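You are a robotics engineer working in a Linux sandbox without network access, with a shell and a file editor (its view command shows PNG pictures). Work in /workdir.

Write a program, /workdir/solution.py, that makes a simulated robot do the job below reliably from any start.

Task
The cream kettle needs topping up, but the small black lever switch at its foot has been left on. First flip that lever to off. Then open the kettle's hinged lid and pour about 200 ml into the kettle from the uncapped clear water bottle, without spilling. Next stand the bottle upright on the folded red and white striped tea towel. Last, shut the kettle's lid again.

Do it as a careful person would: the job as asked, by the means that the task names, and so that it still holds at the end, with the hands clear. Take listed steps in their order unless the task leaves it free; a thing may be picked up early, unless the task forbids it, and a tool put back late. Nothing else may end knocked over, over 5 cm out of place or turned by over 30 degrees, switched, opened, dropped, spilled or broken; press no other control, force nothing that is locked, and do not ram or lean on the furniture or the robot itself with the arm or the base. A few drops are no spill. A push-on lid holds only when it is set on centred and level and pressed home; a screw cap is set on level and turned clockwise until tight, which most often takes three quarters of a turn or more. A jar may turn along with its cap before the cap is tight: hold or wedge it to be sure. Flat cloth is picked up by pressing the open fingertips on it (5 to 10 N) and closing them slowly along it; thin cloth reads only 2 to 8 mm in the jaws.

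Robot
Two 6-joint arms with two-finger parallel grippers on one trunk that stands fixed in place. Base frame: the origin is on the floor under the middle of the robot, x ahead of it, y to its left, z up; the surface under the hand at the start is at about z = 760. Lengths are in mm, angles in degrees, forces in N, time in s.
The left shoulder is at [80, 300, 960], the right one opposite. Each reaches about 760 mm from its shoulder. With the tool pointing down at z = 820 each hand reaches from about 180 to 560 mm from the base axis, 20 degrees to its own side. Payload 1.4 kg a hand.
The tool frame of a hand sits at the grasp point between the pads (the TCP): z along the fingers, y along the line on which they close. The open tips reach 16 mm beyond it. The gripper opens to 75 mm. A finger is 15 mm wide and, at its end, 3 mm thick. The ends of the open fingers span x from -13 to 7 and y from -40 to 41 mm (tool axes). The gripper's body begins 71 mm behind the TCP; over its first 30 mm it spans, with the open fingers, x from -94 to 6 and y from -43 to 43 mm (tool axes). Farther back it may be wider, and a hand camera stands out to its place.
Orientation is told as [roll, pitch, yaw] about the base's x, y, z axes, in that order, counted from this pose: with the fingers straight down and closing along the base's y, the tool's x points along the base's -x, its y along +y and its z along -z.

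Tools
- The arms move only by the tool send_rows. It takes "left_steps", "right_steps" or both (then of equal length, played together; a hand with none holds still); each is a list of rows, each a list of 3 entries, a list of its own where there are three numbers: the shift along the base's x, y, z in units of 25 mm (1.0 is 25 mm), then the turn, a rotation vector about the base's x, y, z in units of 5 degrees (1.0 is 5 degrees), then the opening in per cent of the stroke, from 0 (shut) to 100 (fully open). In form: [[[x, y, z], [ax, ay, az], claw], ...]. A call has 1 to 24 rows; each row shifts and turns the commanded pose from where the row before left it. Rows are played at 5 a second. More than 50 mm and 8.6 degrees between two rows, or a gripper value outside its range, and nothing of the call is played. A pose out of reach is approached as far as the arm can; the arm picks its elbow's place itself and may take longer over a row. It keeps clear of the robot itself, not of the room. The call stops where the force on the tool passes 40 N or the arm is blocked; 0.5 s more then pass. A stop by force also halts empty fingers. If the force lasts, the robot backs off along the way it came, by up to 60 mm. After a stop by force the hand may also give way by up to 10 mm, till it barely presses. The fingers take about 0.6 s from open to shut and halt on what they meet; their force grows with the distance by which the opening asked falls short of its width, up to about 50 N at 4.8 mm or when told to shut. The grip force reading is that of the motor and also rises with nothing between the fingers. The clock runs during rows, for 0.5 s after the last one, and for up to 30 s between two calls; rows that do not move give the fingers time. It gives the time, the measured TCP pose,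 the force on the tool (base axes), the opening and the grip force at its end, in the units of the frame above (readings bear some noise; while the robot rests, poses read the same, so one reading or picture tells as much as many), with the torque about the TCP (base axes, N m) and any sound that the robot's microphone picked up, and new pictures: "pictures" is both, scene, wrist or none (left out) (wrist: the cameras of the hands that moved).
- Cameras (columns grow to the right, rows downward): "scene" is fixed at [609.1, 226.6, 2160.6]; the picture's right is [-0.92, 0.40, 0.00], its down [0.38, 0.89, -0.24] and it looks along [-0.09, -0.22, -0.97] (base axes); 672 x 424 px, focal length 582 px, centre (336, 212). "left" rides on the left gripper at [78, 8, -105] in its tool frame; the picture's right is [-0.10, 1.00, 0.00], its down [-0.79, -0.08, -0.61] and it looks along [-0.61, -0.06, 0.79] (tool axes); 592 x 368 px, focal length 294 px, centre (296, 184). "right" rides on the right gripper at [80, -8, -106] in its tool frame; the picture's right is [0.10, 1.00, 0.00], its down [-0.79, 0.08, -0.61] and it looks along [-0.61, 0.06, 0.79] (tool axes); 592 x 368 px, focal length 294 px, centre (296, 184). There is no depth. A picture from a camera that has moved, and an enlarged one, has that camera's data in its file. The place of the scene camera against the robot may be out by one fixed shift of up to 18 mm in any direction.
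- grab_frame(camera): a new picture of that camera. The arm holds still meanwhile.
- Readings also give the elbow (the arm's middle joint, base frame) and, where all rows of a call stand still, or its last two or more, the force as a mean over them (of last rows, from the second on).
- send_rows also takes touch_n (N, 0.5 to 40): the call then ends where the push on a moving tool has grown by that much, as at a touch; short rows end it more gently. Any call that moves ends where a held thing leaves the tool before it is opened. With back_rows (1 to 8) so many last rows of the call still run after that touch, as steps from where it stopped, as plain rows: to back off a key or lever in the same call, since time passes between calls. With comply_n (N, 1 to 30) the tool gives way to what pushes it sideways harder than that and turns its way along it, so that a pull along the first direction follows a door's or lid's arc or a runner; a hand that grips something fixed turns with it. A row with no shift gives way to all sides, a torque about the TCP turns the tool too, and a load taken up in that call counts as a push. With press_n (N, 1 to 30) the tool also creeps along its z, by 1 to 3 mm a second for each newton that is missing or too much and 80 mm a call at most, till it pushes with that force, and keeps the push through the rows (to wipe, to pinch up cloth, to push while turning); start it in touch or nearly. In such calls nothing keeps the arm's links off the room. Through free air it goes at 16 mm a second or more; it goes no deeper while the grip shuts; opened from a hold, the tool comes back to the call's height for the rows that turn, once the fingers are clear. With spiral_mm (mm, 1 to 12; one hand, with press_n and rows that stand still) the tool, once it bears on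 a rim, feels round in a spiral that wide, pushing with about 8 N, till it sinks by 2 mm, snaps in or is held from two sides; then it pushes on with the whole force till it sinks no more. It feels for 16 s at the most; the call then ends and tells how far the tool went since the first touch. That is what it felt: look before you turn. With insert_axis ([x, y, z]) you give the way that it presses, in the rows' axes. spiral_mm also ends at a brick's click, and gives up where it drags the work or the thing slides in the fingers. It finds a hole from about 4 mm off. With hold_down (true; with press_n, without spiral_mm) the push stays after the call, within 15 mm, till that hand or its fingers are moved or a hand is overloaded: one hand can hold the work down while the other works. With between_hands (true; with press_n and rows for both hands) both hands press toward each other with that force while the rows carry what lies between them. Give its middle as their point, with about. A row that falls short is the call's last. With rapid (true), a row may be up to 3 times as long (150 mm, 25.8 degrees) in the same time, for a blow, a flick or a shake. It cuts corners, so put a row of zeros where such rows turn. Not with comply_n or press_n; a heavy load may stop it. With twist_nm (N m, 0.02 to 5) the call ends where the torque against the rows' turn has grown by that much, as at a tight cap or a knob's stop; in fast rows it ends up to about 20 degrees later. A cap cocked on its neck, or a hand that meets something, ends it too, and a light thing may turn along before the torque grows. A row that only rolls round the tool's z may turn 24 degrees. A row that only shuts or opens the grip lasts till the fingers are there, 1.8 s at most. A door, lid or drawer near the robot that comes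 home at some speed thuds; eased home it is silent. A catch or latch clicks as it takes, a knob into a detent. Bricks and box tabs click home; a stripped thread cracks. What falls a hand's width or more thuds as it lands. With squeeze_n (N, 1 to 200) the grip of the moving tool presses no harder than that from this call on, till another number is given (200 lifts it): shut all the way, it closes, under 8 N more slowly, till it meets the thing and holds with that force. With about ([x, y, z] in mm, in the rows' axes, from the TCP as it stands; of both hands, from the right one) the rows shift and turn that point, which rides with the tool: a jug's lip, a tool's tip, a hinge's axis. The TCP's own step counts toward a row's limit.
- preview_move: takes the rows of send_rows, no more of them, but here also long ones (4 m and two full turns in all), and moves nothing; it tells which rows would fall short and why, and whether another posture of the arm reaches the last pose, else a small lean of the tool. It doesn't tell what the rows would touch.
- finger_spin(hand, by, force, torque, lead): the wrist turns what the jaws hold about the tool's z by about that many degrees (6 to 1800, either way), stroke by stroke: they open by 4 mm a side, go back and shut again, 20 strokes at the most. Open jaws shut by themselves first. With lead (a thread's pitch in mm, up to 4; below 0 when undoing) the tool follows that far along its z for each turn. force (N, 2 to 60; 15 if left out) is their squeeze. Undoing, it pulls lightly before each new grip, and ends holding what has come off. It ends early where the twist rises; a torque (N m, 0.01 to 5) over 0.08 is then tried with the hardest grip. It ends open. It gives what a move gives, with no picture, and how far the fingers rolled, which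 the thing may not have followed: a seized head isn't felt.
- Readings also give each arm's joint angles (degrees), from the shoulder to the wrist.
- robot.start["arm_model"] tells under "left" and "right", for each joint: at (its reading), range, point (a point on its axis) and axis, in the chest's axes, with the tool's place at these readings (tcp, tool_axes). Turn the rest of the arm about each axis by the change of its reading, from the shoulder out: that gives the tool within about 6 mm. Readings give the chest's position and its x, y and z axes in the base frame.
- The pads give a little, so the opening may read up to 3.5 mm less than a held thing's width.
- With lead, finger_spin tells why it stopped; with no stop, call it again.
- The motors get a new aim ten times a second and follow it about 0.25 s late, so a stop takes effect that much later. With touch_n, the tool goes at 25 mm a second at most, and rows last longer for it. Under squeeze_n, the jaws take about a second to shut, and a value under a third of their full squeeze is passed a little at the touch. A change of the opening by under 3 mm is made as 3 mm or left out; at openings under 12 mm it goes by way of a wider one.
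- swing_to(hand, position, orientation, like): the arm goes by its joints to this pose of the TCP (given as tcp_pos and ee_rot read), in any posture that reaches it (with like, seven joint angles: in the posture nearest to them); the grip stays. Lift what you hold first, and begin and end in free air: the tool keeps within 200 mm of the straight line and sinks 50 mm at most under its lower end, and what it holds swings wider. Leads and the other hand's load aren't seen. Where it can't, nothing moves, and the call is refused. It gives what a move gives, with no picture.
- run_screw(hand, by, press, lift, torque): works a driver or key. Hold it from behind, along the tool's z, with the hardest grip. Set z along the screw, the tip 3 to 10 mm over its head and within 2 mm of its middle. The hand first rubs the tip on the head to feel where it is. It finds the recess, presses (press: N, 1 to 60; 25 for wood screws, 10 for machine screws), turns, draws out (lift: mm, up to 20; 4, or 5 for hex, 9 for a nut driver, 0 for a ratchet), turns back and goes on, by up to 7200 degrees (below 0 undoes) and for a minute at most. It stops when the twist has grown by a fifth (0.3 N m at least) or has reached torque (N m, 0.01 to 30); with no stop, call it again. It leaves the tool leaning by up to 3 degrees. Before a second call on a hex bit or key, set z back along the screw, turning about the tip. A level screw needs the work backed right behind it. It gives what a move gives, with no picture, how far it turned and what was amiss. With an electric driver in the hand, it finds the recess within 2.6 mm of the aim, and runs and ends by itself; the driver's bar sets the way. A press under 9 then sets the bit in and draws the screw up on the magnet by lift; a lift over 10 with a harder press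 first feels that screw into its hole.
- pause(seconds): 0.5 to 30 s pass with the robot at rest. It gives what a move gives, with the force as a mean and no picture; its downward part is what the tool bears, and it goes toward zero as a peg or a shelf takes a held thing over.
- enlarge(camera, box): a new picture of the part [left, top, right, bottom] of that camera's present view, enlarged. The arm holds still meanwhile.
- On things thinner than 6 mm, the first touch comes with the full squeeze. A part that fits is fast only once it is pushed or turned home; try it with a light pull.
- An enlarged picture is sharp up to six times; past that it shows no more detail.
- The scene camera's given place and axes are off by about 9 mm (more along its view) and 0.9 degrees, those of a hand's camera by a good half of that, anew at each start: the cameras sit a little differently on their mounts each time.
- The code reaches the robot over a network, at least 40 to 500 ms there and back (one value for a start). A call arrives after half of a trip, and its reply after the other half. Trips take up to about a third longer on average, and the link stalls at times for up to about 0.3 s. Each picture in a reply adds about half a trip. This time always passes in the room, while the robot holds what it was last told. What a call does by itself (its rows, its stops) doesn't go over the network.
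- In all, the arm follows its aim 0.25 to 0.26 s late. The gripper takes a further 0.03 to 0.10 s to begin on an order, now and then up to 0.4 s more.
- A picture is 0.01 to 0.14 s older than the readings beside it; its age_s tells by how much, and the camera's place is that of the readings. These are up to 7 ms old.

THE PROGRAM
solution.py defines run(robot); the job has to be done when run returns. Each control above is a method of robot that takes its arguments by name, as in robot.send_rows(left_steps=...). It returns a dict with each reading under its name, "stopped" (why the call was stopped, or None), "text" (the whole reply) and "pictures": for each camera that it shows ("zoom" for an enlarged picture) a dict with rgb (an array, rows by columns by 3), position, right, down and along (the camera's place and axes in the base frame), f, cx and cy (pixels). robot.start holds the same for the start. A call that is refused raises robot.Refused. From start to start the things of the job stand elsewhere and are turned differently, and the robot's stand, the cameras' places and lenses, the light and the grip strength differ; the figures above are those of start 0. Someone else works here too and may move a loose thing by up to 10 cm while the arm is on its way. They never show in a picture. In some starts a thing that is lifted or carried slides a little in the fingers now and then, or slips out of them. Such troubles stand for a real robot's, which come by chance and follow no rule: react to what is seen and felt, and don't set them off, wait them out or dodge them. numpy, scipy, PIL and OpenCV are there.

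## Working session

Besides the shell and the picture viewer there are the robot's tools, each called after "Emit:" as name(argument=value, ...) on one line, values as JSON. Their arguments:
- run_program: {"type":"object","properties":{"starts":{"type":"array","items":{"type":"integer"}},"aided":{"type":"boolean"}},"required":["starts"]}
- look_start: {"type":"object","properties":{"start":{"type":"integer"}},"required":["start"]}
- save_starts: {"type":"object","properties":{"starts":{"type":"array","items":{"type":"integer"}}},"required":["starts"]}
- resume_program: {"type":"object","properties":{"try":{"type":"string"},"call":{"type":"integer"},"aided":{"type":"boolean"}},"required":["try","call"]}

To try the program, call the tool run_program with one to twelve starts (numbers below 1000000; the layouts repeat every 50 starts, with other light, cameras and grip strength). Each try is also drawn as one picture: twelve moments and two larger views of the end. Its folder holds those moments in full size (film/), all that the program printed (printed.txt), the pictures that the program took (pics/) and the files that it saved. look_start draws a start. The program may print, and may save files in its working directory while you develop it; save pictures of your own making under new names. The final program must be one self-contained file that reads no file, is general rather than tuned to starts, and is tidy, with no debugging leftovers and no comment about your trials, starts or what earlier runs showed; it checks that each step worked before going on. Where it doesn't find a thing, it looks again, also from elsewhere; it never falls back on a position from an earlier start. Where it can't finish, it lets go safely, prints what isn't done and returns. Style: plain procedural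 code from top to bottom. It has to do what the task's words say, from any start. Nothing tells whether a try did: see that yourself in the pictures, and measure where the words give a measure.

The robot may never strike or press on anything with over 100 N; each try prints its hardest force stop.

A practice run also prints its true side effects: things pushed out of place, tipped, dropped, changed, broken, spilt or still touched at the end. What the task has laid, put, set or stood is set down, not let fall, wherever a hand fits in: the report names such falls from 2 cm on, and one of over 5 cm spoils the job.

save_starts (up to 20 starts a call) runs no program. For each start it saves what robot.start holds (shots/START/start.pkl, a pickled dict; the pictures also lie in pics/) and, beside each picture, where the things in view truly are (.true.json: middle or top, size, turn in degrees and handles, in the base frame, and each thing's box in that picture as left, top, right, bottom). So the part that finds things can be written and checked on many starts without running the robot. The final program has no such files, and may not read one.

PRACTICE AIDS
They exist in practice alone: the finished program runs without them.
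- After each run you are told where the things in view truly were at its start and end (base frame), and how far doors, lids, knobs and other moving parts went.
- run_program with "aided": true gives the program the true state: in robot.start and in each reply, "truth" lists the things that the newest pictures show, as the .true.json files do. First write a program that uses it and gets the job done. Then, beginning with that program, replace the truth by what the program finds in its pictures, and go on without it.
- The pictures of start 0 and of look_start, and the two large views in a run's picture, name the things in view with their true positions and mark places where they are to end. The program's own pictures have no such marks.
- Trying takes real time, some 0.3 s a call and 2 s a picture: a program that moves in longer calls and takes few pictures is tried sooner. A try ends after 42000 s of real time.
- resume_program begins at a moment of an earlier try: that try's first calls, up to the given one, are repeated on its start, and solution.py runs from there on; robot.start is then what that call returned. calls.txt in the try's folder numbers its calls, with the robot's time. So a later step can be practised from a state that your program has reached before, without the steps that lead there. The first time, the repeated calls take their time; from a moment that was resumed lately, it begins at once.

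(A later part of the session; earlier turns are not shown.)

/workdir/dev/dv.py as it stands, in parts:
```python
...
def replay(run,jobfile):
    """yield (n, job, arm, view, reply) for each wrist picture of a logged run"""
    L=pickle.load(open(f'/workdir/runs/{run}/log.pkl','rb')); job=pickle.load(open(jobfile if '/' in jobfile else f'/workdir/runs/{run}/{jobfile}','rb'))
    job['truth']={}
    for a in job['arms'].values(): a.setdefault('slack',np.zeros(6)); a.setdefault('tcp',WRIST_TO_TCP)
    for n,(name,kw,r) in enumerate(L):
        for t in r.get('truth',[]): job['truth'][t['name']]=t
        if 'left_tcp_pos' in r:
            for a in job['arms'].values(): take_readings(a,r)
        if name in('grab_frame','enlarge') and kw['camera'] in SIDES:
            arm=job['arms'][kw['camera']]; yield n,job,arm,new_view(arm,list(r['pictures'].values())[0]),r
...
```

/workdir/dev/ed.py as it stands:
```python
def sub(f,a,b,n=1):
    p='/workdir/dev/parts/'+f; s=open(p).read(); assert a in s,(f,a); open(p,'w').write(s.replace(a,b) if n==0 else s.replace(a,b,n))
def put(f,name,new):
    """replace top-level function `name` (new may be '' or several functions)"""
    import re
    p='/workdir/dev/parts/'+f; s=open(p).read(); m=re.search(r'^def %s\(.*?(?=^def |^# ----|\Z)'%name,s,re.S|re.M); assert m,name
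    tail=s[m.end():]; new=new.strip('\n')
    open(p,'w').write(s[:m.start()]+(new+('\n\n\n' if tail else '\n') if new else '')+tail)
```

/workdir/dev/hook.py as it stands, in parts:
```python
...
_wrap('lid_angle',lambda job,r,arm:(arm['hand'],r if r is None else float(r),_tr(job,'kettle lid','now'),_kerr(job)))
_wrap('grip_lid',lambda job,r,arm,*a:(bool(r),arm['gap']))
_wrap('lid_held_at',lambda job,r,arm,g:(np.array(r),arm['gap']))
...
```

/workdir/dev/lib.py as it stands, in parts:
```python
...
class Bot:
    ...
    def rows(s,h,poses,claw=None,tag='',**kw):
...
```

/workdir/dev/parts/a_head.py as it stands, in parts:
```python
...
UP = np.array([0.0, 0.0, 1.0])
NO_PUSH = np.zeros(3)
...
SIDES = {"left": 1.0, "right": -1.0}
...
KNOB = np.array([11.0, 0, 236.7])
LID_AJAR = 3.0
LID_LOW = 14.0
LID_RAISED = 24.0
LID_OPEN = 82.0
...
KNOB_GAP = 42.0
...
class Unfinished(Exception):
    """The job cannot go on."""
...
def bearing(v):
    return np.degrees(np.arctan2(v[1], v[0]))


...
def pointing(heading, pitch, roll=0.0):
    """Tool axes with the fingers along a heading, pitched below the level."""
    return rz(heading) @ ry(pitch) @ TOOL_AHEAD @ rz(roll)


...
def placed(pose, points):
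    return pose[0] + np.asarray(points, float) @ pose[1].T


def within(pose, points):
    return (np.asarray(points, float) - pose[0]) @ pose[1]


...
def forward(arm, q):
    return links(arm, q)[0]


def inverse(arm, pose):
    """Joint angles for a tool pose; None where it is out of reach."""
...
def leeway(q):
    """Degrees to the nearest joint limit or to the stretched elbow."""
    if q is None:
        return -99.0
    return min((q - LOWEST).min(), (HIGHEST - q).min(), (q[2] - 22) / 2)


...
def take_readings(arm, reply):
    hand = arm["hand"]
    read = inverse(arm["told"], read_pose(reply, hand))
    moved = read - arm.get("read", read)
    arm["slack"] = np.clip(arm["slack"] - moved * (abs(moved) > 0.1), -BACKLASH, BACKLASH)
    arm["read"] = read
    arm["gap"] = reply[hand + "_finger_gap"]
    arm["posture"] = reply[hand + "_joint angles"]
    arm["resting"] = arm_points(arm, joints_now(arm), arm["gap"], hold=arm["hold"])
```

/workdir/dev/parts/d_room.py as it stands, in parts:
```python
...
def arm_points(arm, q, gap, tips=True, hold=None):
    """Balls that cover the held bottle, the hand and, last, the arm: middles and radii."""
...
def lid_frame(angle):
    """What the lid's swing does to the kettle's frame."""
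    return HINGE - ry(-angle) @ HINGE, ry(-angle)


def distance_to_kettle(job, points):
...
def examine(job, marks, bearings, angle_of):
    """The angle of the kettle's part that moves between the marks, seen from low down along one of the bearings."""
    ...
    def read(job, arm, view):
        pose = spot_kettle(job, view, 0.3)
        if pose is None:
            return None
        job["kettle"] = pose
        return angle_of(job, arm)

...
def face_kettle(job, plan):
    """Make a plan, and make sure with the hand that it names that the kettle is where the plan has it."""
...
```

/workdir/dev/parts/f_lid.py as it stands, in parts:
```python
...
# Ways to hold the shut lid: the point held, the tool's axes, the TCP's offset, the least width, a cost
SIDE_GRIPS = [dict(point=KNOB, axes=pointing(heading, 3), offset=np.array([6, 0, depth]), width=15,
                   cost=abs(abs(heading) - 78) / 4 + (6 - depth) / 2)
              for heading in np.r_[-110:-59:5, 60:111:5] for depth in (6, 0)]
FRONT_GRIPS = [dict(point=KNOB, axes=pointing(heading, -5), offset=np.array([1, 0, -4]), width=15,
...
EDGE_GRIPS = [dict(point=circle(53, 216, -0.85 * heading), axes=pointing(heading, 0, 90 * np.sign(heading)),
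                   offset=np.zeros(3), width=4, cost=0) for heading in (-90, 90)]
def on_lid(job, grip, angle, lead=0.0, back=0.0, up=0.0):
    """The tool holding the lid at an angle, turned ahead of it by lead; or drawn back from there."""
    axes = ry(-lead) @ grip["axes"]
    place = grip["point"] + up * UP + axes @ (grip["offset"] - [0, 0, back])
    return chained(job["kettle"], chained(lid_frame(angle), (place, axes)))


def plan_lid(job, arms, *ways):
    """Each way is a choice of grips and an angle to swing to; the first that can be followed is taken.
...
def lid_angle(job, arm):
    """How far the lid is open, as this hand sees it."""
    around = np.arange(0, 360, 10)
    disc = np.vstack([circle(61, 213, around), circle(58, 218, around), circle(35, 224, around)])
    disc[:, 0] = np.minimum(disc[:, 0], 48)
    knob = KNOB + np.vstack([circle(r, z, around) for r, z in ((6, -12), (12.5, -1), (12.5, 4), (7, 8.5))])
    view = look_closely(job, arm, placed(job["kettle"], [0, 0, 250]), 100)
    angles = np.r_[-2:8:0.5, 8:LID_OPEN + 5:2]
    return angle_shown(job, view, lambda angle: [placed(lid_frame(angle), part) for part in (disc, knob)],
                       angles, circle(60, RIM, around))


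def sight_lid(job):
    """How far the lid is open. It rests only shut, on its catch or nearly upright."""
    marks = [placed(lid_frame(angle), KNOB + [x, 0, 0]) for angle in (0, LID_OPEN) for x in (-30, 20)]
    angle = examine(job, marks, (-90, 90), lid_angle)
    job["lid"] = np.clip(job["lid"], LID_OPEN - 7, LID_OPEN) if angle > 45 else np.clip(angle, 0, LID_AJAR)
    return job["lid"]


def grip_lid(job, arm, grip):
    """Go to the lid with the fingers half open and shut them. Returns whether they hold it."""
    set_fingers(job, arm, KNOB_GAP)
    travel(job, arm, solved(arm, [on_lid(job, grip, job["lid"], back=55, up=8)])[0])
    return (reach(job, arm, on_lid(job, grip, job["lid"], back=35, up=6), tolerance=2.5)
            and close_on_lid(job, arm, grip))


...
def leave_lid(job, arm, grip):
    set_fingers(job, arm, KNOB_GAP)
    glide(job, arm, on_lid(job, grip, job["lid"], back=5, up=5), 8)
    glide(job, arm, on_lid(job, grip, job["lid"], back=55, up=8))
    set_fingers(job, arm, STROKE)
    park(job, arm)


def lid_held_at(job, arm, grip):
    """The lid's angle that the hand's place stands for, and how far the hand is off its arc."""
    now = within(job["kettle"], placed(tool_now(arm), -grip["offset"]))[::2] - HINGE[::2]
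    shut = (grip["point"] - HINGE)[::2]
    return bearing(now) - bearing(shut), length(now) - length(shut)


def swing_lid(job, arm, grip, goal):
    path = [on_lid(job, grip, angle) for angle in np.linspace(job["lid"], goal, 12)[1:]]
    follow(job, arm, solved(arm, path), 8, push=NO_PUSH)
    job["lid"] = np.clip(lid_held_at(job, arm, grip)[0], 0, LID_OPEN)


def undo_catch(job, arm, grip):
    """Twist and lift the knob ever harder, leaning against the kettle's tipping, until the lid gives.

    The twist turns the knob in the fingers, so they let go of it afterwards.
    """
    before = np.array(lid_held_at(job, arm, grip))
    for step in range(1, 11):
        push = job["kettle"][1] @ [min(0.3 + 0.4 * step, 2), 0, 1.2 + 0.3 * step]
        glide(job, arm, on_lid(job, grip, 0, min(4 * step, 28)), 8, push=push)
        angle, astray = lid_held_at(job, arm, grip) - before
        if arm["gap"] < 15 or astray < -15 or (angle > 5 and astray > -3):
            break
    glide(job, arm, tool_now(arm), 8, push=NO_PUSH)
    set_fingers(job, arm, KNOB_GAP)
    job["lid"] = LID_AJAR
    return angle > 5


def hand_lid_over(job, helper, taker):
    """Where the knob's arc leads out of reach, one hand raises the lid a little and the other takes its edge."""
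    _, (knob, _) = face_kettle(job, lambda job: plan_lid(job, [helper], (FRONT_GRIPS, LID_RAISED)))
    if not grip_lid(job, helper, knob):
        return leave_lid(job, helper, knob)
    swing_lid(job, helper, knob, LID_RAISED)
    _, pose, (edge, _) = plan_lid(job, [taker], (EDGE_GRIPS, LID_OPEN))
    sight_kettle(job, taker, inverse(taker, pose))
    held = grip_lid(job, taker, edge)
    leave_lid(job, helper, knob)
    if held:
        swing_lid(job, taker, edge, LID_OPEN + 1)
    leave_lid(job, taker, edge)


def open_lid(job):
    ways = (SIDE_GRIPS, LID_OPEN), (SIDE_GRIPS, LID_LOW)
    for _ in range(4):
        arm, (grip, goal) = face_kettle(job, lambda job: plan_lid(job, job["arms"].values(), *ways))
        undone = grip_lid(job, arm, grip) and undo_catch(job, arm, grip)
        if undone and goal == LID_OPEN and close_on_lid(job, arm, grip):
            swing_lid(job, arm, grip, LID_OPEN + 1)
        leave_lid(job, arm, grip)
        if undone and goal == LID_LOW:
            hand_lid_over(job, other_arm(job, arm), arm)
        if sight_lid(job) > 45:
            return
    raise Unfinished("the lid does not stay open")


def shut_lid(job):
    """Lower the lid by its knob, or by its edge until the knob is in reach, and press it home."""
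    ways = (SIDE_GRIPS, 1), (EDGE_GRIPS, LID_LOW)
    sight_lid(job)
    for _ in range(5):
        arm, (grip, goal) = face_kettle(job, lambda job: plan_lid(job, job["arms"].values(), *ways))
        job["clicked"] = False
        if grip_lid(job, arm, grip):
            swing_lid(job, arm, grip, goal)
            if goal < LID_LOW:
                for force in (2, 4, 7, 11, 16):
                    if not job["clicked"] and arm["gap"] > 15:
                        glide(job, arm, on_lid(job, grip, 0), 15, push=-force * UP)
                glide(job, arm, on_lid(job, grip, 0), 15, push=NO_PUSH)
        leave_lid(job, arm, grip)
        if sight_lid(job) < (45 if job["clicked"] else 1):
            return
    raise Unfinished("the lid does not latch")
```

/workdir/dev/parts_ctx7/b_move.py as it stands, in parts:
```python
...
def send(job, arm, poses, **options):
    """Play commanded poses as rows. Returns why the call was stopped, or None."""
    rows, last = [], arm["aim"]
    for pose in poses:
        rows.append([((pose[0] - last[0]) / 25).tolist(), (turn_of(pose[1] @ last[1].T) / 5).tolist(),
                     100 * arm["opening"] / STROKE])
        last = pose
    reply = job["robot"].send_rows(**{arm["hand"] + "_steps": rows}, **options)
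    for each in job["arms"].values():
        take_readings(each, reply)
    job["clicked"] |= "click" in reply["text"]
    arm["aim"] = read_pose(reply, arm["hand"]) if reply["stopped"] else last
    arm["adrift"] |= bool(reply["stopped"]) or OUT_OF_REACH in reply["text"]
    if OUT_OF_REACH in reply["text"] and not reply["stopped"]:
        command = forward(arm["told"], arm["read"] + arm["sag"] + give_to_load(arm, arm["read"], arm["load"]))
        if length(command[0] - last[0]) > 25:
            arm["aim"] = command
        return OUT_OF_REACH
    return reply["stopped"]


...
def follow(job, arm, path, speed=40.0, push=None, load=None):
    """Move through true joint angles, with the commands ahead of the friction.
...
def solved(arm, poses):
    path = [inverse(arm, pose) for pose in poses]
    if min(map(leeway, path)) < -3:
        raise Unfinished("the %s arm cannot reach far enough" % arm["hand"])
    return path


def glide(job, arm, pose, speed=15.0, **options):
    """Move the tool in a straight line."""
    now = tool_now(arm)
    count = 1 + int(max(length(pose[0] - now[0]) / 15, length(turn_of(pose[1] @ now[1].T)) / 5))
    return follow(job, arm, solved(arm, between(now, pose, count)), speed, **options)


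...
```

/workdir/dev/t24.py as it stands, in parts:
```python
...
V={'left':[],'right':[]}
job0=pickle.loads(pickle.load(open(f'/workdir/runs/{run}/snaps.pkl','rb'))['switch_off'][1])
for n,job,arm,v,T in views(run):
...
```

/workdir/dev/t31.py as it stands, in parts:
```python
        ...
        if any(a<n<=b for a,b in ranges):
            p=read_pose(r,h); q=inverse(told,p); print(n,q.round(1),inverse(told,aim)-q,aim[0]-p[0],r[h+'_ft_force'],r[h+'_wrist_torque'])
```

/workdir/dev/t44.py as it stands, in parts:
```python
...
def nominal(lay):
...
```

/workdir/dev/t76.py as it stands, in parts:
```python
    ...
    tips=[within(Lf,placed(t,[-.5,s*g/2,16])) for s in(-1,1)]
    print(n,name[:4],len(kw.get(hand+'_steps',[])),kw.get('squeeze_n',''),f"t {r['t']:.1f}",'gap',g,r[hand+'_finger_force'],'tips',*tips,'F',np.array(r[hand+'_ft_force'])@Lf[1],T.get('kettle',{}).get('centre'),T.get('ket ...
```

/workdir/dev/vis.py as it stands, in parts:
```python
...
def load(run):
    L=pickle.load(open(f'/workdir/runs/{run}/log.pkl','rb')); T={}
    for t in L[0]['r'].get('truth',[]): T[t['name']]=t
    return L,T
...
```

```bash
cd /workdir/dev; export OMP_NUM_THREADS=1; cat > t77.py <<'EOF'
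from dv import *
for run in sys.argv[1:]:
    L=pickle.load(open(f'/workdir/runs/{run}/log.pkl','rb')); S=pickle.load(open(f'/workdir/runs/{run}/snaps.pkl','rb'))
    if 'open_lid' not in S: continue
    a=S['open_lid'][0]; job=pickle.loads(S['open_lid'][1]); rows=[]; on=None; k0=None
    for n in range(a,min(a+90,len(L))):
        name,kw,r=L[n]
        if name!='send_rows': continue
        hand=[h for h in SIDES if h+'_steps' in kw][0]; g=r[hand+'_finger_gap']; T={x['name']:x for x in r.get('truth',[])}
        if kw[hand+'_steps'][-1][2]==0 and 15<g<28:
            Q=np.array(r[hand+'_wrist_torque'])@job['kettle'][1]; F=np.array(r[hand+'_ft_force'])@job['kettle'][1]
            rows.append(f"{T.get('kettle lid',{}).get('now',-9):.1f}/{T.get('kettle',{}).get('tilt',-9)}[{Q[1]:.2f} {F[0]:.0f} {F[2]:.0f}]"+('C' if 'click' in r['text'] else ''))
        elif rows:
            print(run[1:].replace('_start','-'),' '.join(rows)); rows=[]
            if '32' not in run: break
EOF
python3 t77.py $(cd ../runs; ls -d 02[4579]_start*) 2>&1 | cut -c1-260
```

```text
24-12 -0.0/0[-0.07 -3 1] 0.1/0[0.60 1 0] 0.1/0[0.82 0 -0] 0.1/0[1.04 2 -0] 0.1/0[1.00 2 0] 0.1/0[1.00 2 1] 6.3/0[0.68 -2 3] 6.5/0[-0.02 -1 0]
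24-20 0.0/0[0.05 -0 0] 0.2/0[0.64 -1 2] 6.6/1[0.26 0 1] 6.4/1[0.07 -0 2]
24-26 -0.0/0[-0.01 -1 1] 0.1/0[0.65 -1 1] 0.1/0[0.81 1 1] 7.3/0[0.30 -0 1] 7.1/0[0.10 -0 3]
24-43 -0.0/0[0.09 -3 2] 0.1/0[0.52 2 0] 0.4/0[0.92 2 1] 8.9/0[0.39 0 1] 8.6/0[-0.03 -2 -0]
24-47 -0.0/0[0.03 -1 0] 0.1/0[0.47 0 0] 0.1/0[0.46 -1 1] 0.8/0[0.79 -1 0] 8.0/1[0.40 -2 2] 7.7/0[0.16 -1 3]
25-20 0.0/0[0.09 1 1] 0.3/0[0.77 2 -2] 6.9/0[0.32 0 -2] 6.8/0[0.13 0 2]
25-21 0.0/0[-0.05 -1 0] 0.1/0[0.57 1 -1] 0.1/0[0.93 3 0] 0.2/0[1.05 6 0] 0.1/0[0.84 1 -1] 6.2/1[0.47 -0 1] 6.0/1[0.09 -1 0]
25-37 0.0/0[-0.10 1 -0] 0.2/0[0.44 1 -0] 5.0/0[0.24 1 -1] 8.8/0[0.36 -1 1] 9.2/0[0.12 1 2]
25-4 -0.0/0[-0.04 -3 0] 0.1/0[0.46 -1 -0] 0.1/0[0.83 1 1] 0.1/0[0.75 1 1] 0.1/0[0.95 1 1] 0.1/0[0.98 -0 0] 8.4/0[0.73 -2 2] 8.2/0[0.30 -2 1]
25-43 0.0/0[0.16 0 2] 0.1/0[0.52 1 0] 0.2/0[1.00 3 -0] 8.1/0[0.42 1 1] 8.0/0[-0.06 1 1]
25-47 0.0/0[0.05 -1 -0] 0.1/0[0.57 1 -1] 0.1/0[0.59 -1 1] 0.1/0[0.33 -0 1] 0.1/0[0.39 -1 1] 0.1/0[0.47 -0 -0] 0.2/0[0.65 -1 2] 5.5/0[0.51 -1 3] 5.5/0[0.19 -1 3]
27-16 -0.0/0[-0.05 -2 2] 0.1/0[0.52 -0 1] 0.1/0[0.49 -0 0] 3.4/0[0.44 -2 2] 8.2/1[0.44 -1 1] 8.0/0[-0.00 -2 2]
27-2 0.0/0[-0.00 -1 0] 0.1/0[0.61 1 0] 0.1/0[0.51 -0 1] 0.1/0[0.28 -1 1] 0.2/0[0.83 -1 2] 7.8/0[0.28 -2 2] 7.8/0[0.16 -1 2]
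27-22 0.0/0[-0.08 -1 0] 0.3/0[0.59 -2 1] 6.7/0[0.35 -1 0] 6.4/0[0.07 -3 -0]
27-35 -0.0/0[-0.09 2 0] 0.1/0[0.44 1 -2] 4.5/0[0.44 -1 2] 8.7/0[0.39 -1 2] 8.6/0[0.08 0 2]
27-41 -0.0/0[0.08 1 2] 0.1/0[0.68 -1 3] 0.1/0[1.02 -1 2] 0.1/1[0.99 -1 2] 0.1/0[0.89 -1 2] 0.1/0[1.01 -0 1] 7.3/0[0.71 -3 4] 7.3/0[0.13 -0 3]
27-46 -0.0/0[0.00 -3 2] 0.1/0[0.57 1 -1] 5.8/0[0.31 1 1] 5.7/0[0.18 0 -3]
27-6 0.0/0[-0.05 0 1] 0.1/0[0.50 1 -0] 0.1/0[0.86 1 1] 0.1/0[0.76 0 0] 0.1/0[0.77 0 -0] 0.2/0[0.92 -0 2] 7.6/0[0.47 -1 2] 7.3/0[0.11 -3 2]
27-7 0.0/0[0.11 -2 1] 0.1/0[0.46 1 1] 0.1/0[0.46 1 1] 0.1/0[0.77 -1 0] 0.1/0[1.04 -0 1] 0.1/0[0.65 0 0] 5.1/0[0.71 -2 3] 5.5/0[0.09 -3 1]
29-17 0.0/0[-0.01 0 -0] 0.1/0[0.53 2 0] 0.1/0[0.39 1 -1] 0.1/0[0.38 0 -2] 3.2/0[0.05 1 -1] 7.2/0[0.09 1 -0] 7.3/0[0.04 5 1]
29-2 -0.0/3[-0.04 -1 1] 0.1/3[0.48 1 1] 0.2/4[0.89 -0 -1] 10.1/3[0.29 -2 1] 9.9/3[0.20 -1 3]
29-3 0.0/0[0.08 2 -0] 2.8/0[-0.00 2 0] 6.1/0[0.09 1 2] 6.2/0[-0.01 1 1]
29-32 -0.0/0[-0.01 1 1] 0.1/0[0.57 3 -1] 0.1/0[0.52 3 -1] 0.1/0[0.34 2 -3] 0.1/0[0.58 -3 -2] 0.1/0[0.84 1 -2] 0.2/1[0.92 2 -1] 0.1/0[0.30 2 -3] 0.0/0[0.21 -2 -0] 0.0/0[0.28 -3 -0] 0.1/0[0.32 0 -2] -0.0/0[-0.01 2 3]
29-32 0.0/0[0.14 3 1] 0.1/0[0.63 3 -1] 0.1/0[0.62 3 -2] 0.1/1[0.87 2 -2] 0.1/1[0.84 1 -2] 0.1/0[0.60 1 -3] 0.2/1[0.87 -2 -3] -0.0/0[0.06 1 -0]
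29-44 0.0/0[0.23 -2 1] 4.3/0[0.15 0 0] 8.0/0[0.19 4 -0] 8.0/0[0.08 0 1]
29-46 0.0/0[0.04 -1 0] 0.1/0[0.60 2 -1] 5.3/0[0.38 2 -0] 9.0/0[0.32 1 1] 9.1/0[0.16 -1 3]
```

```bash
cd /workdir/dev; export OMP_NUM_THREADS=1; sed -n 1,22p t44.py; cat > t78.py <<'EOF'
import sys; sys.argv=['x','0','0']
src=open('t44.py').read().split('\nfor ')[0]
exec(src)
EOF
grep -n "^for\|^def\|^if\|^L" t44.py
```

```text
from dv import *
L=pickle.load(open('layouts.pkl','rb'))
def nominal(lay):
    n,K,h,B,T,_=lay
    job=pickle.loads(pickle.load(open('/workdir/runs/024_start12/snaps.pkl','rb'))['switch_off'][1])
    for a in job['arms'].values():
        a.update(root=a['told']['root'],tcp=a['told']['tcp'],offsets=np.zeros(6),flex=np.zeros(6),slack=np.zeros(6),read=PARKED+[12*a['side'],0,0,0,0,0],opening=STROKE,gap=STROKE,views=[])
    st=pickle.load(open(f'/workdir/shots/{n}/start.pkl','rb'))
    pts=[]
    for hd,a in job['arms'].items():
        a['home']=inverse(a['told'],read_pose(st,hd)); a['adrift']=False; pts.append(arm_points(a,a['home'],STROKE)[0])
        a['read']=parked(a); a['resting']=arm_points(a,a['read'],STROKE)
    job['extent']=(np.vstack([STAND]+pts)@COMPASS.T).max(0)
    job.update(kettle=(K,rz(h)),bottle=B,towel=T,lid=0.0,hints=[]); return job
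def chk(job,arm,pose,gap,views=None):
    g=inverse(arm,pose); vs=like_first(views if views is not None else kettle_viewpoints(job,arm,250,520),g)
    if not vs: return 'NOVIEW'
    arm['opening']=gap; t=time.time(); legs=route(job,arm,vs[0],g); 
    s=f"v{len(vs)} c{clearance(job,arm,g):.0f} "+('NOROUTE' if legs is None else f"l{len(legs)} m{min(clearance(job,arm,q) for leg in legs for q in leg):.0f}")+f" {time.time()-t:.0f}s"
    arm['opening']=STROKE; return s
if __name__=='__main__':
  for lay in L[int(sys.argv[1])::int(sys.argv[2])]:
2:L=pickle.load(open('layouts.pkl','rb'))
3:def nominal(lay):
15:def chk(job,arm,pose,gap,views=None):
21:if __name__=='__main__':
```

```bash
cd /workdir/dev; export OMP_NUM_THREADS=1; cat > t78.py <<'EOF'
from t44 import *
for lay in L:
    job=nominal(lay)
    arm,pose,(g,goal)=plan_lid(job,job['arms'].values(),(SIDE_GRIPS,LID_OPEN),(SIDE_GRIPS,LID_LOW))
    lw=min(leeway(inverse(arm,on_lid(job,g,a))) for a in np.linspace(0,goal,4))
    if g['offset'][2]==0 or goal<80 or lw<5:
        print(lay[0],lay[1],round(lay[2]),arm['hand'],round(bearing(g['axes'][:,2])),g['offset'],goal,round(lw,1))
        if goal<80:
          for pitch in (-10,-4,3,10,18):
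            row=[]
            for h in range(-110,-59,5):
                g=dict(point=KNOB,axes=pointing(h,pitch),offset=np.array([6,0,6]))
                row.append(min(leeway(inverse(arm,on_lid(job,g,a,lead))) for a,lead in ((0,0),(0,28),(8,20))))
            print('    ',pitch,np.array(row))
EOF
python3 t78.py
```

```text
17 [643.8 134.2 760. ] 135 right -80 [6 0 0] 82.0 1.2
32 [713.8  63.2 760. ] 135 right -95 [6 0 0] 14.0 6.0
     -10 [ 11.3  12.2  12.4  11.9  10.6   8.2   4.  -99.  -99.  -99.  -99. ]
     -4 [  7.2   8.7   9.2   8.8   7.5   5.   -1.5 -99.  -99.  -99.  -99. ]
     3 [-99.  -99.   -0.2  -0.4 -99.  -99.  -99.  -99.  -99.  -99.  -99. ]
     10 [-99. -99. -99. -99. -99. -99. -99. -99. -99. -99. -99.]
     18 [-99. -99. -99. -99. -99. -99. -99. -99. -99. -99. -99.]
44 [713.8  63.2 760. ] 135 right -95 [6 0 0] 14.0 6.0
     -10 [ 11.3  12.2  12.4  11.9  10.6   8.2   4.  -99.  -99.  -99.  -99. ]
     -4 [  7.2   8.7   9.2   8.8   7.5   5.   -1.5 -99.  -99.  -99.  -99. ]
     3 [-99.  -99.   -0.2  -0.4 -99.  -99.  -99.  -99.  -99.  -99.  -99. ]
     10 [-99. -99. -99. -99. -99. -99. -99. -99. -99. -99. -99.]
     18 [-99. -99. -99. -99. -99. -99. -99. -99. -99. -99. -99.]
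45 [713.8  63.2 760. ] 135 right -95 [6 0 0] 14.0 6.0
     -10 [ 11.3  12.2  12.4  11.9  10.6   8.2   4.  -99.  -99.  -99.  -99. ]
     -4 [  7.2   8.7   9.2   8.8   7.5   5.   -1.5 -99.  -99.  -99.  -99. ]
     3 [-99.  -99.   -0.2  -0.4 -99.  -99.  -99.  -99.  -99.  -99.  -99. ]
     10 [-99. -99. -99. -99. -99. -99. -99. -99. -99. -99. -99.]
     18 [-99. -99. -99. -99. -99. -99. -99. -99. -99. -99. -99.]
```

```bash
cd /workdir/dev; export OMP_NUM_THREADS=1; cp -r parts parts_ctx8; python3 - <<'EOF'
from ed import *
sub('f_lid.py','''SIDE_GRIPS = [dict(point=KNOB, axes=pointing(heading, 3), offset=np.array([6, 0, depth]), width=15,
                   cost=abs(abs(heading) - 78) / 4 + (6 - depth) / 2)
              for heading in np.r_[-110:-59:5, 60:111:5] for depth in (6, 0)]''','''SIDE_GRIPS = [dict(point=KNOB, axes=pointing(heading, pitch), offset=np.array([low, 0, 6]), width=15,
                   cost=abs(abs(heading) - 78) / 4 + 6 - low)
              for heading in np.r_[-110:-59:5, 60:111:5] for pitch, low in ((3, 6), (-4, 4))]''')
put('f_lid.py','swing_lid','''
def swing_lid(job, arm, grip, goal):
    """Take the lid round its hinge, at first only a little. Returns whether it came along."""
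    for stop in sorted({min(job["lid"] + 21, goal), goal}):
        path = [on_lid(job, grip, angle) for angle in np.linspace(job["lid"], stop, 12)[1:]]
        follow(job, arm, solved(arm, path), 8, push=NO_PUSH)
        job["lid"] = np.clip(lid_held_at(job, arm, grip)[0], 0, LID_OPEN)
        if job["lid"] < stop - 11:
            return False
    return True
''')
sub('f_lid.py','(angle > 5 and astray > -3)','(angle > 6.5 and astray > -3)')
sub('f_lid.py','    return angle > 5\n','    return angle > 6.5\n')
sub('f_lid.py','''    if not grip_lid(job, helper, knob):
        return leave_lid(job, helper, knob)
    swing_lid(job, helper, knob, LID_RAISED)
''','''    if not (grip_lid(job, helper, knob) and swing_lid(job, helper, knob, LID_RAISED)):
        return leave_lid(job, helper, knob)
''')
put('f_lid.py','sight_lid','''
def lid_stands_open(job):
    """Look at the lid. It rests only shut, on its catch or nearly upright."""
    marks = [placed(lid_frame(angle), KNOB + [x, 0, 0]) for angle in (0, LID_OPEN) for x in (-30, 20)]
    upright = examine(job, marks, (-90, 90), lid_angle) > LID_OPEN / 2
    job["lid"] = max(job["lid"], LID_OPEN - 7) if upright else min(job["lid"], LID_AJAR)
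    return upright
''')
sub('f_lid.py','angles = np.r_[-2:8:0.5, 8:LID_OPEN + 5:2]','angles = np.arange(0, LID_OPEN + 5, 4)')
sub('f_lid.py','if sight_lid(job) > 45:','if lid_stands_open(job):')
put('f_lid.py','shut_lid','''
def shut_lid(job):
    """Lower the lid by its knob, or by its edge until the knob is in reach, and press it home till it clicks."""
    ways = (SIDE_GRIPS, 1), (EDGE_GRIPS, LID_LOW)
    job["clicked"] = not lid_stands_open(job) and job["clicked"]
    for _ in range(5):
        arm, (grip, goal) = face_kettle(job, lambda job: plan_lid(job, job["arms"].values(), *ways))
        if grip_lid(job, arm, grip):
            swing_lid(job, arm, grip, goal)
            if goal < LID_LOW:
                for force in (2, 4, 7, 11, 16):
                    if not job["clicked"] and arm["gap"] > 15:
                        glide(job, arm, on_lid(job, grip, 0), 15, push=-force * UP)
                glide(job, arm, on_lid(job, grip, 0), 15, push=NO_PUSH)
        leave_lid(job, arm, grip)
        if not lid_stands_open(job) and job["clicked"]:
            return
    raise Unfinished("the lid does not latch")
''')
sub('f_lid.py','''    job["clicked"] = not lid_stands_open(job) and job["clicked"]
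''','''    job["clicked"] = False
    lid_stands_open(job)
''')
EOF
python3 t78.py | grep -v "^   "; grep -n "clicked" parts/*.py | wc -l
```

```text
32 [713.8  63.2 760. ] 135 right -100 [6 0 6] 14.0 2.9
44 [713.8  63.2 760. ] 135 right -100 [6 0 6] 14.0 2.9
45 [713.8  63.2 760. ] 135 right -100 [6 0 6] 14.0 2.9
7
```

```bash
cd /workdir/dev; export OMP_NUM_THREADS=1; cat > t79.py <<'EOF'
from t44 import *
for lay in [l for l in L if l[0] in (17,32,3,0)]:
    job=nominal(lay); print(lay[0])
    arm,pose,(g,goal)=plan_lid(job,job['arms'].values(),(SIDE_GRIPS,LID_OPEN),(SIDE_GRIPS,LID_LOW)); print(arm['hand'],round(bearing(g['axes'][:,2])),g['offset'],goal)
    h=round(bearing(g['axes'][:,2]))
    for pitch,low in ((3,6),(0,5),(-2,5),(-4,4),(-4,2)):
        g=dict(point=KNOB,axes=pointing(h,pitch),offset=np.array([low,0,6])); row=[]
        for a,lead in ((0,0),(0,28),(goal/2,0),(goal,0)):
            q=inverse(arm,on_lid(job,g,a,lead))
            if q is None: row.append('-'); continue
            pts,rad=arm_points(arm,q,KNOB_GAP,False); d=distance_to_kettle(dict(job,lid=a),pts)-rad
            row.append(f"{leeway(q):.0f}/{d.min():.0f}{within(forward(arm,q),pts[d.argmin()]).round().astype(int)}")
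        print('  ',pitch,low,*row)
EOF
python3 t79.py
```

```text
0
right -80 [6 0 6] 82.0
   3 6 30/1[  6  35 -25] 32/-3[  6 -43 -62] 32/1[  6 -35 -25] 33/1[  6  35 -25]
   0 5 30/1[  6  35 -25] 32/-4[  6 -43 -62] 33/1[  6   0 -62] 32/1[  6  35 -25]
   -2 5 31/-1[  6   0 -62] 32/-5[  6 -43 -62] 33/-1[  6   0 -62] 31/-1[  6   0 -62]
   -4 4 31/-2[  6   0 -62] 32/-6[  6 -43 -62] 33/-2[  6   0 -62] 30/-2[  6   0 -62]
   -4 2 31/-0[  6   0 -62] 32/-5[  6 -43 -62] 33/-0[  6   0 -62] 30/-0[  6   0 -62]
3
left -85 [6 0 6] 82.0
   3 6 33/1[  6  35 -25] 27/-2[  6 -35 -25] 34/1[  6 -35 -25] 24/1[  6  35 -25]
   0 5 27/1[  6  35 -25] 19/-2[  6 -43 -62] 28/1[  6  35 -25] 23/1[  6  35 -25]
   -2 5 21/-1[  6   0 -62] 15/-3[  6 -43 -62] 24/-1[  6   0 -62] 22/-1[  6   0 -62]
   -4 4 16/-2[  6   0 -62] 10/-4[  6 -43 -62] 20/-2[  6   0 -62] 22/-2[  6   0 -62]
   -4 2 17/-0[  6   0 -62] 11/-3[  6 -43 -62] 21/-0[  6   0 -62] 22/-0[  6   0 -62]
17
right -80 [4 0 6] 82.0
   3 6 14/1[  6  35 -25] 14/-3[  6 -43 -62] 7/1[  6 -35 -25] -
   0 5 15/1[  6  35 -25] 15/-4[  6 -43 -62] 10/1[  6   0 -62] 1/1[  6  35 -25]
   -2 5 16/-1[  6   0 -62] 16/-5[  6 -43 -62] 11/-1[  6   0 -62] 4/-1[  6   0 -62]
   -4 4 17/-2[  6   0 -62] 16/-6[  6 -43 -62] 12/-2[  6   0 -62] 6/-2[  6   0 -62]
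   -4 2 17/-0[  6   0 -62] 16/-5[  6 -43 -62] 12/-0[  6   0 -62] 5/-0[  6   0 -62]
32
right -100 [6 0 6] 14.0
   3 6 10/1[  6  35 -25] 3/-1[  6 -35 -25] 7/1[  6  35 -25] 3/1[  6  35 -25]
   0 5 11/1[  6  35 -25] 7/-1[  6 -35 -25] 9/1[  6   0 -62] 7/1[  6  35 -25]
   -2 5 12/-1[  6   0 -62] 9/-1[  6 -35 -25] 11/-1[  6   0 -62] 8/-1[  6   0 -62]
   -4 4 13/-2[  6   0 -62] 10/-1[  6 -35 -25] 12/-2[  6   0 -62] 10/-2[  6   0 -62]
   -4 2 13/-0[  6   0 -62] 10/-3[  6 -35 -25] 12/-0[  6   0 -62] 10/-0[  6   0 -62]
```

```bash
cd /workdir/dev; export OMP_NUM_THREADS=1; python3 - <<'EOF'
from ed import *
sub('f_lid.py','for pitch, low in ((3, 6), (-4, 4))]','for pitch, low in ((3, 6), (-1, 5), (-4, 3))]')
sub('f_lid.py','cost=abs(abs(heading) - 78) / 4 + 6 - low)','cost=abs(abs(heading) - 78) / 4 + (6 - low) / 2)')
EOF
python3 t78.py | grep -v "^   "; python3 t79.py | grep "right\|left"; sed -i "s/^_wrap('grip_lid'/_wrap('swing_lid',lambda job,r,arm,g,goal:(r,goal,round(job['lid'],1)))\n_wrap('grip_lid'/" hook.py; python3 build.py dev "$(cat dry.txt)"
```

```text
32 [713.8  63.2 760. ] 135 right -95 [5 0 6] 14.0 6.7
44 [713.8  63.2 760. ] 135 right -95 [5 0 6] 14.0 6.7
45 [713.8  63.2 760. ] 135 right -95 [5 0 6] 14.0 6.7
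right -80 [6 0 6] 82.0
left -85 [6 0 6] 82.0
right -80 [3 0 6] 82.0
right -95 [5 0 6] 14.0
1828 lines
```

Emit:
run_program(starts=[3,17,32,44,45], aided=true)

```text
start 3: the program ran to its end; ended at 560 s after 275 calls; force stops 0; side effects: none; picture: runs/030_start3/film.png
truly, at the start (base frame, mm): kettle switch middle [438.0, 346.0, 789.0], turned to 14.0 degrees (shut 0.0, open 14.0); kettle lid middle [470.0, 450.0, 975.0], turned to -0.0 degrees (shut 0.0, open 82.0); water bottle middle [161.0, 554.0, 866.0], turned 39.0 degrees; kettle middle [489.0, 430.0, 874.0], turned -45.0 degrees; folded tea towel middle [234.0, 209.0, 768.0], turned 51.0 degrees; teaspoon middle [467.0, 297.0, 767.0], turned -33.0 degrees; kettle base middle [467.0, 453.0, 771.0], turned -45.0 degrees; lid middle [460.0, 106.0, 766.0], turned -45.0 degrees; lid middle [530.0, -35.0, 913.0], turned -45.0 degrees; coffee jar middle [530.0, -35.0, 841.0], turned -45.0 degrees; dial middle [587.0, 92.0, 808.0], turned to 0.0 degrees (shut 0.0, open 355.0); kitchen timer middle [587.0, 92.0, 777.0], turned -45.0 degrees; kettle cord middle [581.0, 569.0, 791.0]; sponge middle [707.0, 127.0, 776.0]; spray bottle trigger middle [769.0, 240.0, 985.0], turned to -0.0 degrees (shut 0.0, open 20.0); spray bottle middle [799.0, 219.0, 895.0], turned -35.0 degrees
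truly, at the end (base frame, mm): kettle switch middle [440.0, 345.0, 798.0], turned to 0.0 degrees (shut 0.0, open 14.0); kettle lid middle [506.0, 416.0, 1032.0], turned to 81.8 degrees (shut 0.0, open 82.0); water bottle middle [162.0, 555.0, 866.0], turned 42.0 degrees; kettle middle [490.0, 431.0, 874.0], turned -44.0 degrees; folded tea towel middle [234.0, 209.0, 768.0], turned 51.0 degrees; teaspoon middle [467.0, 297.0, 767.0], turned -33.0 degrees; lid middle [530.0, -35.0, 913.0], turned -45.0 degrees; kettle base middle [467.0, 453.0, 771.0], turned -45.0 degrees; lid middle [460.0, 106.0, 766.0], turned -45.0 degrees; coffee jar middle [530.0, -35.0, 841.0], turned -45.0 degrees
truly, parts that move: kettle switch turns from 0 (shut) to 14 (open) degrees: 14 at the start, -0 to 14 on the way, 0 at the end; kettle lid turns from 0 (shut) to 82 (open) degrees: -0 at the start, -0 to 81.8 on the way, 81.8 at the end; dial turns from 0 (shut) to 355 (open) degrees: 0 at the start, 0 to 0 on the way, 0 at the end; spray bottle trigger turns from 0 (shut) to 20 (open) degrees: -0 at the start, -0 to -0 on the way, -0 at the end; desk fan speed dial turns from 0 (shut) to 120 (open) degrees: 0 at the start, 0 to 0 on the way, 0 at the end; desk fan vanes turns from 0 (shut) to 180 (open) degrees: 0 at the start, 0 to 0 on the way, 0 at the end; iron heat dial turns from 0 (shut) to 270 (open) degrees: 0 at the start, 0 to 0 on the way, 0 at the end
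Stopped: no clear way for the bottle. Not done: stand the bottle on the towel; shut the lid.

start 17: the program ran to its end; ended at 322 s after 134 calls; force stops 0; side effects: none; picture: runs/030_start17/film.png
truly, at the start (base frame, mm): kettle switch middle [615.0, 28.0, 789.0], turned to 14.0 degrees (shut 0.0, open 14.0); kettle lid middle [646.0, 132.0, 975.0], turned to -0.0 degrees (shut 0.0, open 82.0); water bottle middle [284.0, 148.0, 866.0], turned 157.0 degrees; kettle middle [666.0, 112.0, 874.0], turned -45.0 degrees; folded tea towel middle [513.0, -127.0, 768.0], turned -7.0 degrees; creased handkerchief middle [439.0, 435.0, 777.0], its own corners [[241.0, 432.0, 778.0], [426.0, 250.0, 780.0], [618.0, 434.0, 777.0], [432.0, 615.0, 781.0]], 100% lying open; table ironing board middle [435.0, 435.0, 768.0], turned -45.0 degrees; lid middle [636.0, -212.0, 766.0], turned -45.0 degrees; coffee jar middle [707.0, -354.0, 841.0], turned -45.0 degrees; kettle base middle [643.0, 134.0, 771.0], turned -45.0 degrees; kettle cord middle [758.0, 250.0, 791.0]; dial middle [764.0, -226.0, 808.0], turned to 0.0 degrees (shut 0.0, open 355.0); kitchen timer middle [764.0, -226.0, 777.0], turned -45.0 degrees; teaspoon middle [643.0, -21.0, 767.0], turned -33.0 degrees; iron cord middle [722.0, 510.0, 777.0]; kettle plug middle [782.0, 406.0, 781.0], turned -43.0 degrees
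truly, at the end (base frame, mm): kettle switch middle [615.0, 27.0, 798.0], turned to 0.0 degrees (shut 0.0, open 14.0); kettle lid middle [647.0, 132.0, 978.0], turned to 2.8 degrees (shut 0.0, open 82.0); water bottle middle [284.0, 148.0, 866.0], turned 157.0 degrees; kettle middle [666.0, 112.0, 874.0], turned -45.0 degrees; folded tea towel middle [513.0, -127.0, 768.0], turned -7.0 degrees; creased handkerchief middle [439.0, 435.0, 777.0], its own corners [[241.0, 432.0, 778.0], [426.0, 250.0, 780.0], [618.0, 434.0, 777.0], [432.0, 615.0, 781.0]], 100% lying open; table ironing board middle [435.0, 435.0, 768.0], turned -45.0 degrees; mobile phone middle [106.0, 566.0, 765.0], turned 121.0 degrees
truly, parts that move: kettle switch turns from 0 (shut) to 14 (open) degrees: 14 at the start, -0 to 14 on the way, 0 at the end; kettle lid turns from 0 (shut) to 82 (open) degrees: -0 at the start, -0 to 9.2 on the way, 2.8 at the end; dial turns from 0 (shut) to 355 (open) degrees: 0 at the start, 0 to 0 on the way, 0 at the end; spray bottle trigger turns from 0 (shut) to 20 (open) degrees: -0 at the start, -0 to -0 on the way, -0 at the end; desk fan vanes turns from 0 (shut) to 180 (open) degrees: 0 at the start, 0 to 0 on the way, 0 at the end; desk fan speed dial turns from 0 (shut) to 120 (open) degrees: 0 at the start, 0 to 0 on the way, 0 at the end
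Stopped: the lid is out of reach. Not done: open the lid; pour the water; stand the bottle on the towel; shut the lid.

start 32: the program ran to its end; ended at 795 s after 328 calls; force stops 0; side effects: water broken; picture: runs/030_start32/film.png
truly, at the start (base frame, mm): kettle switch middle [685.0, -43.0, 789.0], turned to 14.0 degrees (shut 0.0, open 14.0); kettle lid middle [717.0, 62.0, 975.0], turned to -0.0 degrees (shut 0.0, open 82.0); water bottle middle [329.0, 54.0, 866.0], turned -172.0 degrees; kettle middle [736.0, 41.0, 874.0], turned -45.0 degrees; folded tea towel middle [448.0, -115.0, 768.0], turned 129.0 degrees; creased handkerchief middle [510.0, 364.0, 777.0], its own corners [[312.0, 361.0, 778.0], [496.0, 179.0, 780.0], [688.0, 363.0, 777.0], [503.0, 545.0, 781.0]], 100% lying open; table ironing board middle [506.0, 364.0, 768.0], turned -45.0 degrees; mobile phone middle [177.0, 495.0, 765.0], turned 121.0 degrees; lid middle [707.0, -283.0, 766.0], turned -45.0 degrees; iron heat dial middle [583.0, 640.0, 853.0], turned to 0.0 degrees (shut 0.0, open 270.0); iron middle [573.0, 650.0, 850.0], turned -45.0 degrees; lid middle [778.0, -424.0, 913.0], turned -45.0 degrees; coffee jar middle [778.0, -424.0, 841.0], turned -45.0 degrees; teaspoon middle [714.0, -92.0, 767.0], turned -33.0 degrees; grey charging lead middle [350.0, 695.0, 782.0]; silicone iron rest middle [573.0, 651.0, 767.0], turned -45.0 degrees
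truly, at the end (base frame, mm): kettle switch middle [694.0, -50.0, 798.0], turned to 0.0 degrees (shut 0.0, open 14.0); kettle lid middle [717.0, 57.0, 975.0], turned to -0.0 degrees (shut 0.0, open 82.0); water bottle middle [433.0, -99.0, 883.0], turned -147.0 degrees; kettle middle [738.0, 39.0, 874.0], turned -40.0 degrees; folded tea towel middle [448.0, -115.0, 768.0], turned 129.0 degrees; mobile phone middle [177.0, 495.0, 765.0], turned 121.0 degrees; creased handkerchief middle [510.0, 364.0, 777.0], its own corners [[312.0, 361.0, 778.0], [496.0, 179.0, 780.0], [688.0, 363.0, 777.0], [503.0, 545.0, 781.0]], 100% lying open; table ironing board middle [506.0, 364.0, 768.0], turned -45.0 degrees
truly, parts that move: kettle switch turns from 0 (shut) to 14 (open) degrees: 14 at the start, -0 to 14 on the way, 0 at the end; kettle lid turns from 0 (shut) to 82 (open) degrees: -0 at the start, -0 to 82 on the way, -0 at the end; iron heat dial turns from 0 (shut) to 270 (open) degrees: 0 at the start, 0 to 0 on the way, 0 at the end; dial turns from 0 (shut) to 355 (open) degrees: 0 at the start, 0 to 0 on the way, 0 at the end; spray bottle trigger turns from 0 (shut) to 20 (open) degrees: -0 at the start, -0 to -0 on the way, -0 at the end; desk fan speed dial turns from 0 (shut) to 120 (open) degrees: 0 at the start, 0 to 0 on the way, 0 at the end; desk fan vanes turns from 0 (shut) to 180 (open) degrees: 0 at the start, 0 to 0 on the way, 0 at the end
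Done; about 0 ml were poured.

start 44: the program ran to its end; ended at 866 s after 339 calls; force stops 0; side effects: none; picture: runs/030_start44/film.png
truly, at the start (base frame, mm): kettle switch middle [685.0, -43.0, 789.0], turned to 14.0 degrees (shut 0.0, open 14.0); kettle lid middle [717.0, 62.0, 975.0], turned to -0.0 degrees (shut 0.0, open 82.0); water bottle middle [327.0, 53.0, 866.0], turned 3.0 degrees; kettle middle [736.0, 41.0, 874.0], turned -45.0 degrees; folded tea towel middle [479.0, -142.0, 768.0], turned -128.0 degrees; creased handkerchief middle [510.0, 364.0, 777.0], its own corners [[312.0, 361.0, 778.0], [496.0, 179.0, 780.0], [688.0, 363.0, 777.0], [503.0, 545.0, 781.0]], 100% lying open; table ironing board middle [506.0, 364.0, 768.0], turned -45.0 degrees; lid middle [707.0, -283.0, 766.0], turned -45.0 degrees; iron heat dial middle [583.0, 640.0, 853.0], turned to 0.0 degrees (shut 0.0, open 270.0); iron middle [573.0, 650.0, 850.0], turned -45.0 degrees; lid middle [778.0, -424.0, 913.0], turned -45.0 degrees; coffee jar middle [778.0, -424.0, 841.0], turned -45.0 degrees; teaspoon middle [714.0, -92.0, 767.0], turned -33.0 degrees; power bank middle [99.0, 559.0, 771.0], turned 153.0 degrees; silicone iron rest middle [573.0, 651.0, 767.0], turned -45.0 degrees; grey charging lead middle [350.0, 695.0, 782.0]
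truly, at the end (base frame, mm): kettle switch middle [698.0, -48.0, 798.0], turned to 0.0 degrees (shut 0.0, open 14.0); kettle lid middle [722.0, 59.0, 975.0], turned to -0.0 degrees (shut 0.0, open 82.0); water bottle middle [484.0, -135.0, 883.0], turned 36.0 degrees; kettle middle [743.0, 41.0, 874.0], turned -41.0 degrees; folded tea towel middle [479.0, -142.0, 768.0], turned -128.0 degrees; mobile phone middle [177.0, 495.0, 765.0], turned 121.0 degrees; creased handkerchief middle [510.0, 364.0, 777.0], its own corners [[312.0, 361.0, 778.0], [496.0, 179.0, 780.0], [688.0, 363.0, 777.0], [503.0, 545.0, 781.0]], 100% lying open; table ironing board middle [506.0, 364.0, 768.0], turned -45.0 degrees; power bank middle [99.0, 559.0, 771.0], turned 153.0 degrees
truly, parts that move: kettle switch turns from 0 (shut) to 14 (open) degrees: 14 at the start, 0 to 14 on the way, 0 at the end; kettle lid turns from 0 (shut) to 82 (open) degrees: -0 at the start, -0 to 82 on the way, -0 at the end; iron heat dial turns from 0 (shut) to 270 (open) degrees: 0 at the start, 0 to 0 on the way, 0 at the end; dial turns from 0 (shut) to 355 (open) degrees: 0 at the start, 0 to 0 on the way, 0 at the end; spray bottle trigger turns from 0 (shut) to 20 (open) degrees: -0 at the start, -0 to -0 on the way, -0 at the end; desk fan vanes turns from 0 (shut) to 180 (open) degrees: 0 at the start, 0 to 0 on the way, 0 at the end; desk fan speed dial turns from 0 (shut) to 120 (open) degrees: 0 at the start, 0 to 0 on the way, 0 at the end
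Done; about 0 ml were poured.

start 45: the program ran to its end; ended at 800 s after 358 calls; force stops 0; side effects: none; picture: runs/030_start45/film.png
truly, at the start (base frame, mm): kettle switch middle [685.0, -43.0, 789.0], turned to 14.0 degrees (shut 0.0, open 14.0); kettle lid middle [717.0, 62.0, 975.0], turned to -0.0 degrees (shut 0.0, open 82.0); water bottle middle [354.0, -28.0, 866.0], turned -179.0 degrees; kettle middle [736.0, 41.0, 874.0], turned -45.0 degrees; folded tea towel middle [493.0, -165.0, 768.0], turned -53.0 degrees; creased handkerchief middle [510.0, 364.0, 777.0], its own corners [[312.0, 361.0, 778.0], [496.0, 179.0, 780.0], [688.0, 363.0, 777.0], [503.0, 545.0, 781.0]], 100% lying open; table ironing board middle [506.0, 364.0, 768.0], turned -45.0 degrees; lid middle [707.0, -283.0, 766.0], turned -45.0 degrees; iron heat dial middle [583.0, 640.0, 853.0], turned to 0.0 degrees (shut 0.0, open 270.0); iron middle [573.0, 650.0, 850.0], turned -45.0 degrees; lid middle [778.0, -424.0, 913.0], turned -45.0 degrees; coffee jar middle [778.0, -424.0, 841.0], turned -45.0 degrees; teaspoon middle [714.0, -92.0, 767.0], turned -33.0 degrees; silicone iron rest middle [573.0, 651.0, 767.0], turned -45.0 degrees; grey charging lead middle [350.0, 695.0, 782.0]; kettle base middle [714.0, 64.0, 771.0], turned -45.0 degrees
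truly, at the end (base frame, mm): kettle switch middle [693.0, -47.0, 798.0], turned to 0.0 degrees (shut 0.0, open 14.0); kettle lid middle [718.0, 60.0, 975.0], turned to -0.0 degrees (shut 0.0, open 82.0); water bottle middle [483.0, -151.0, 883.0], turned -159.0 degrees; kettle middle [738.0, 42.0, 874.0], turned -41.0 degrees; folded tea towel middle [493.0, -165.0, 768.0], turned -53.0 degrees; creased handkerchief middle [510.0, 364.0, 777.0], its own corners [[312.0, 361.0, 778.0], [496.0, 179.0, 780.0], [688.0, 363.0, 777.0], [503.0, 545.0, 781.0]], 100% lying open; mobile phone middle [177.0, 495.0, 765.0], turned 121.0 degrees; table ironing board middle [506.0, 364.0, 768.0], turned -45.0 degrees; power bank middle [99.0, 559.0, 771.0], turned 153.0 degrees
truly, parts that move: kettle switch turns from 0 (shut) to 14 (open) degrees: 14 at the start, -0 to 14 on the way, 0 at the end; kettle lid turns from 0 (shut) to 82 (open) degrees: -0 at the start, -0 to 82 on the way, -0 at the end; iron heat dial turns from 0 (shut) to 270 (open) degrees: 0 at the start, 0 to 0 on the way, 0 at the end; dial turns from 0 (shut) to 355 (open) degrees: 0 at the start, 0 to 0 on the way, 0 at the end; spray bottle trigger turns from 0 (shut) to 20 (open) degrees: -0 at the start, -0 to -0 on the way, -0 at the end; desk fan vanes turns from 0 (shut) to 180 (open) degrees: 0 at the start, 0 to 0 on the way, 0 at the end; desk fan speed dial turns from 0 (shut) to 120 (open) degrees: 0 at the start, 0 to 0 on the way, 0 at the end
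Done; about 0 ml were poured.
```

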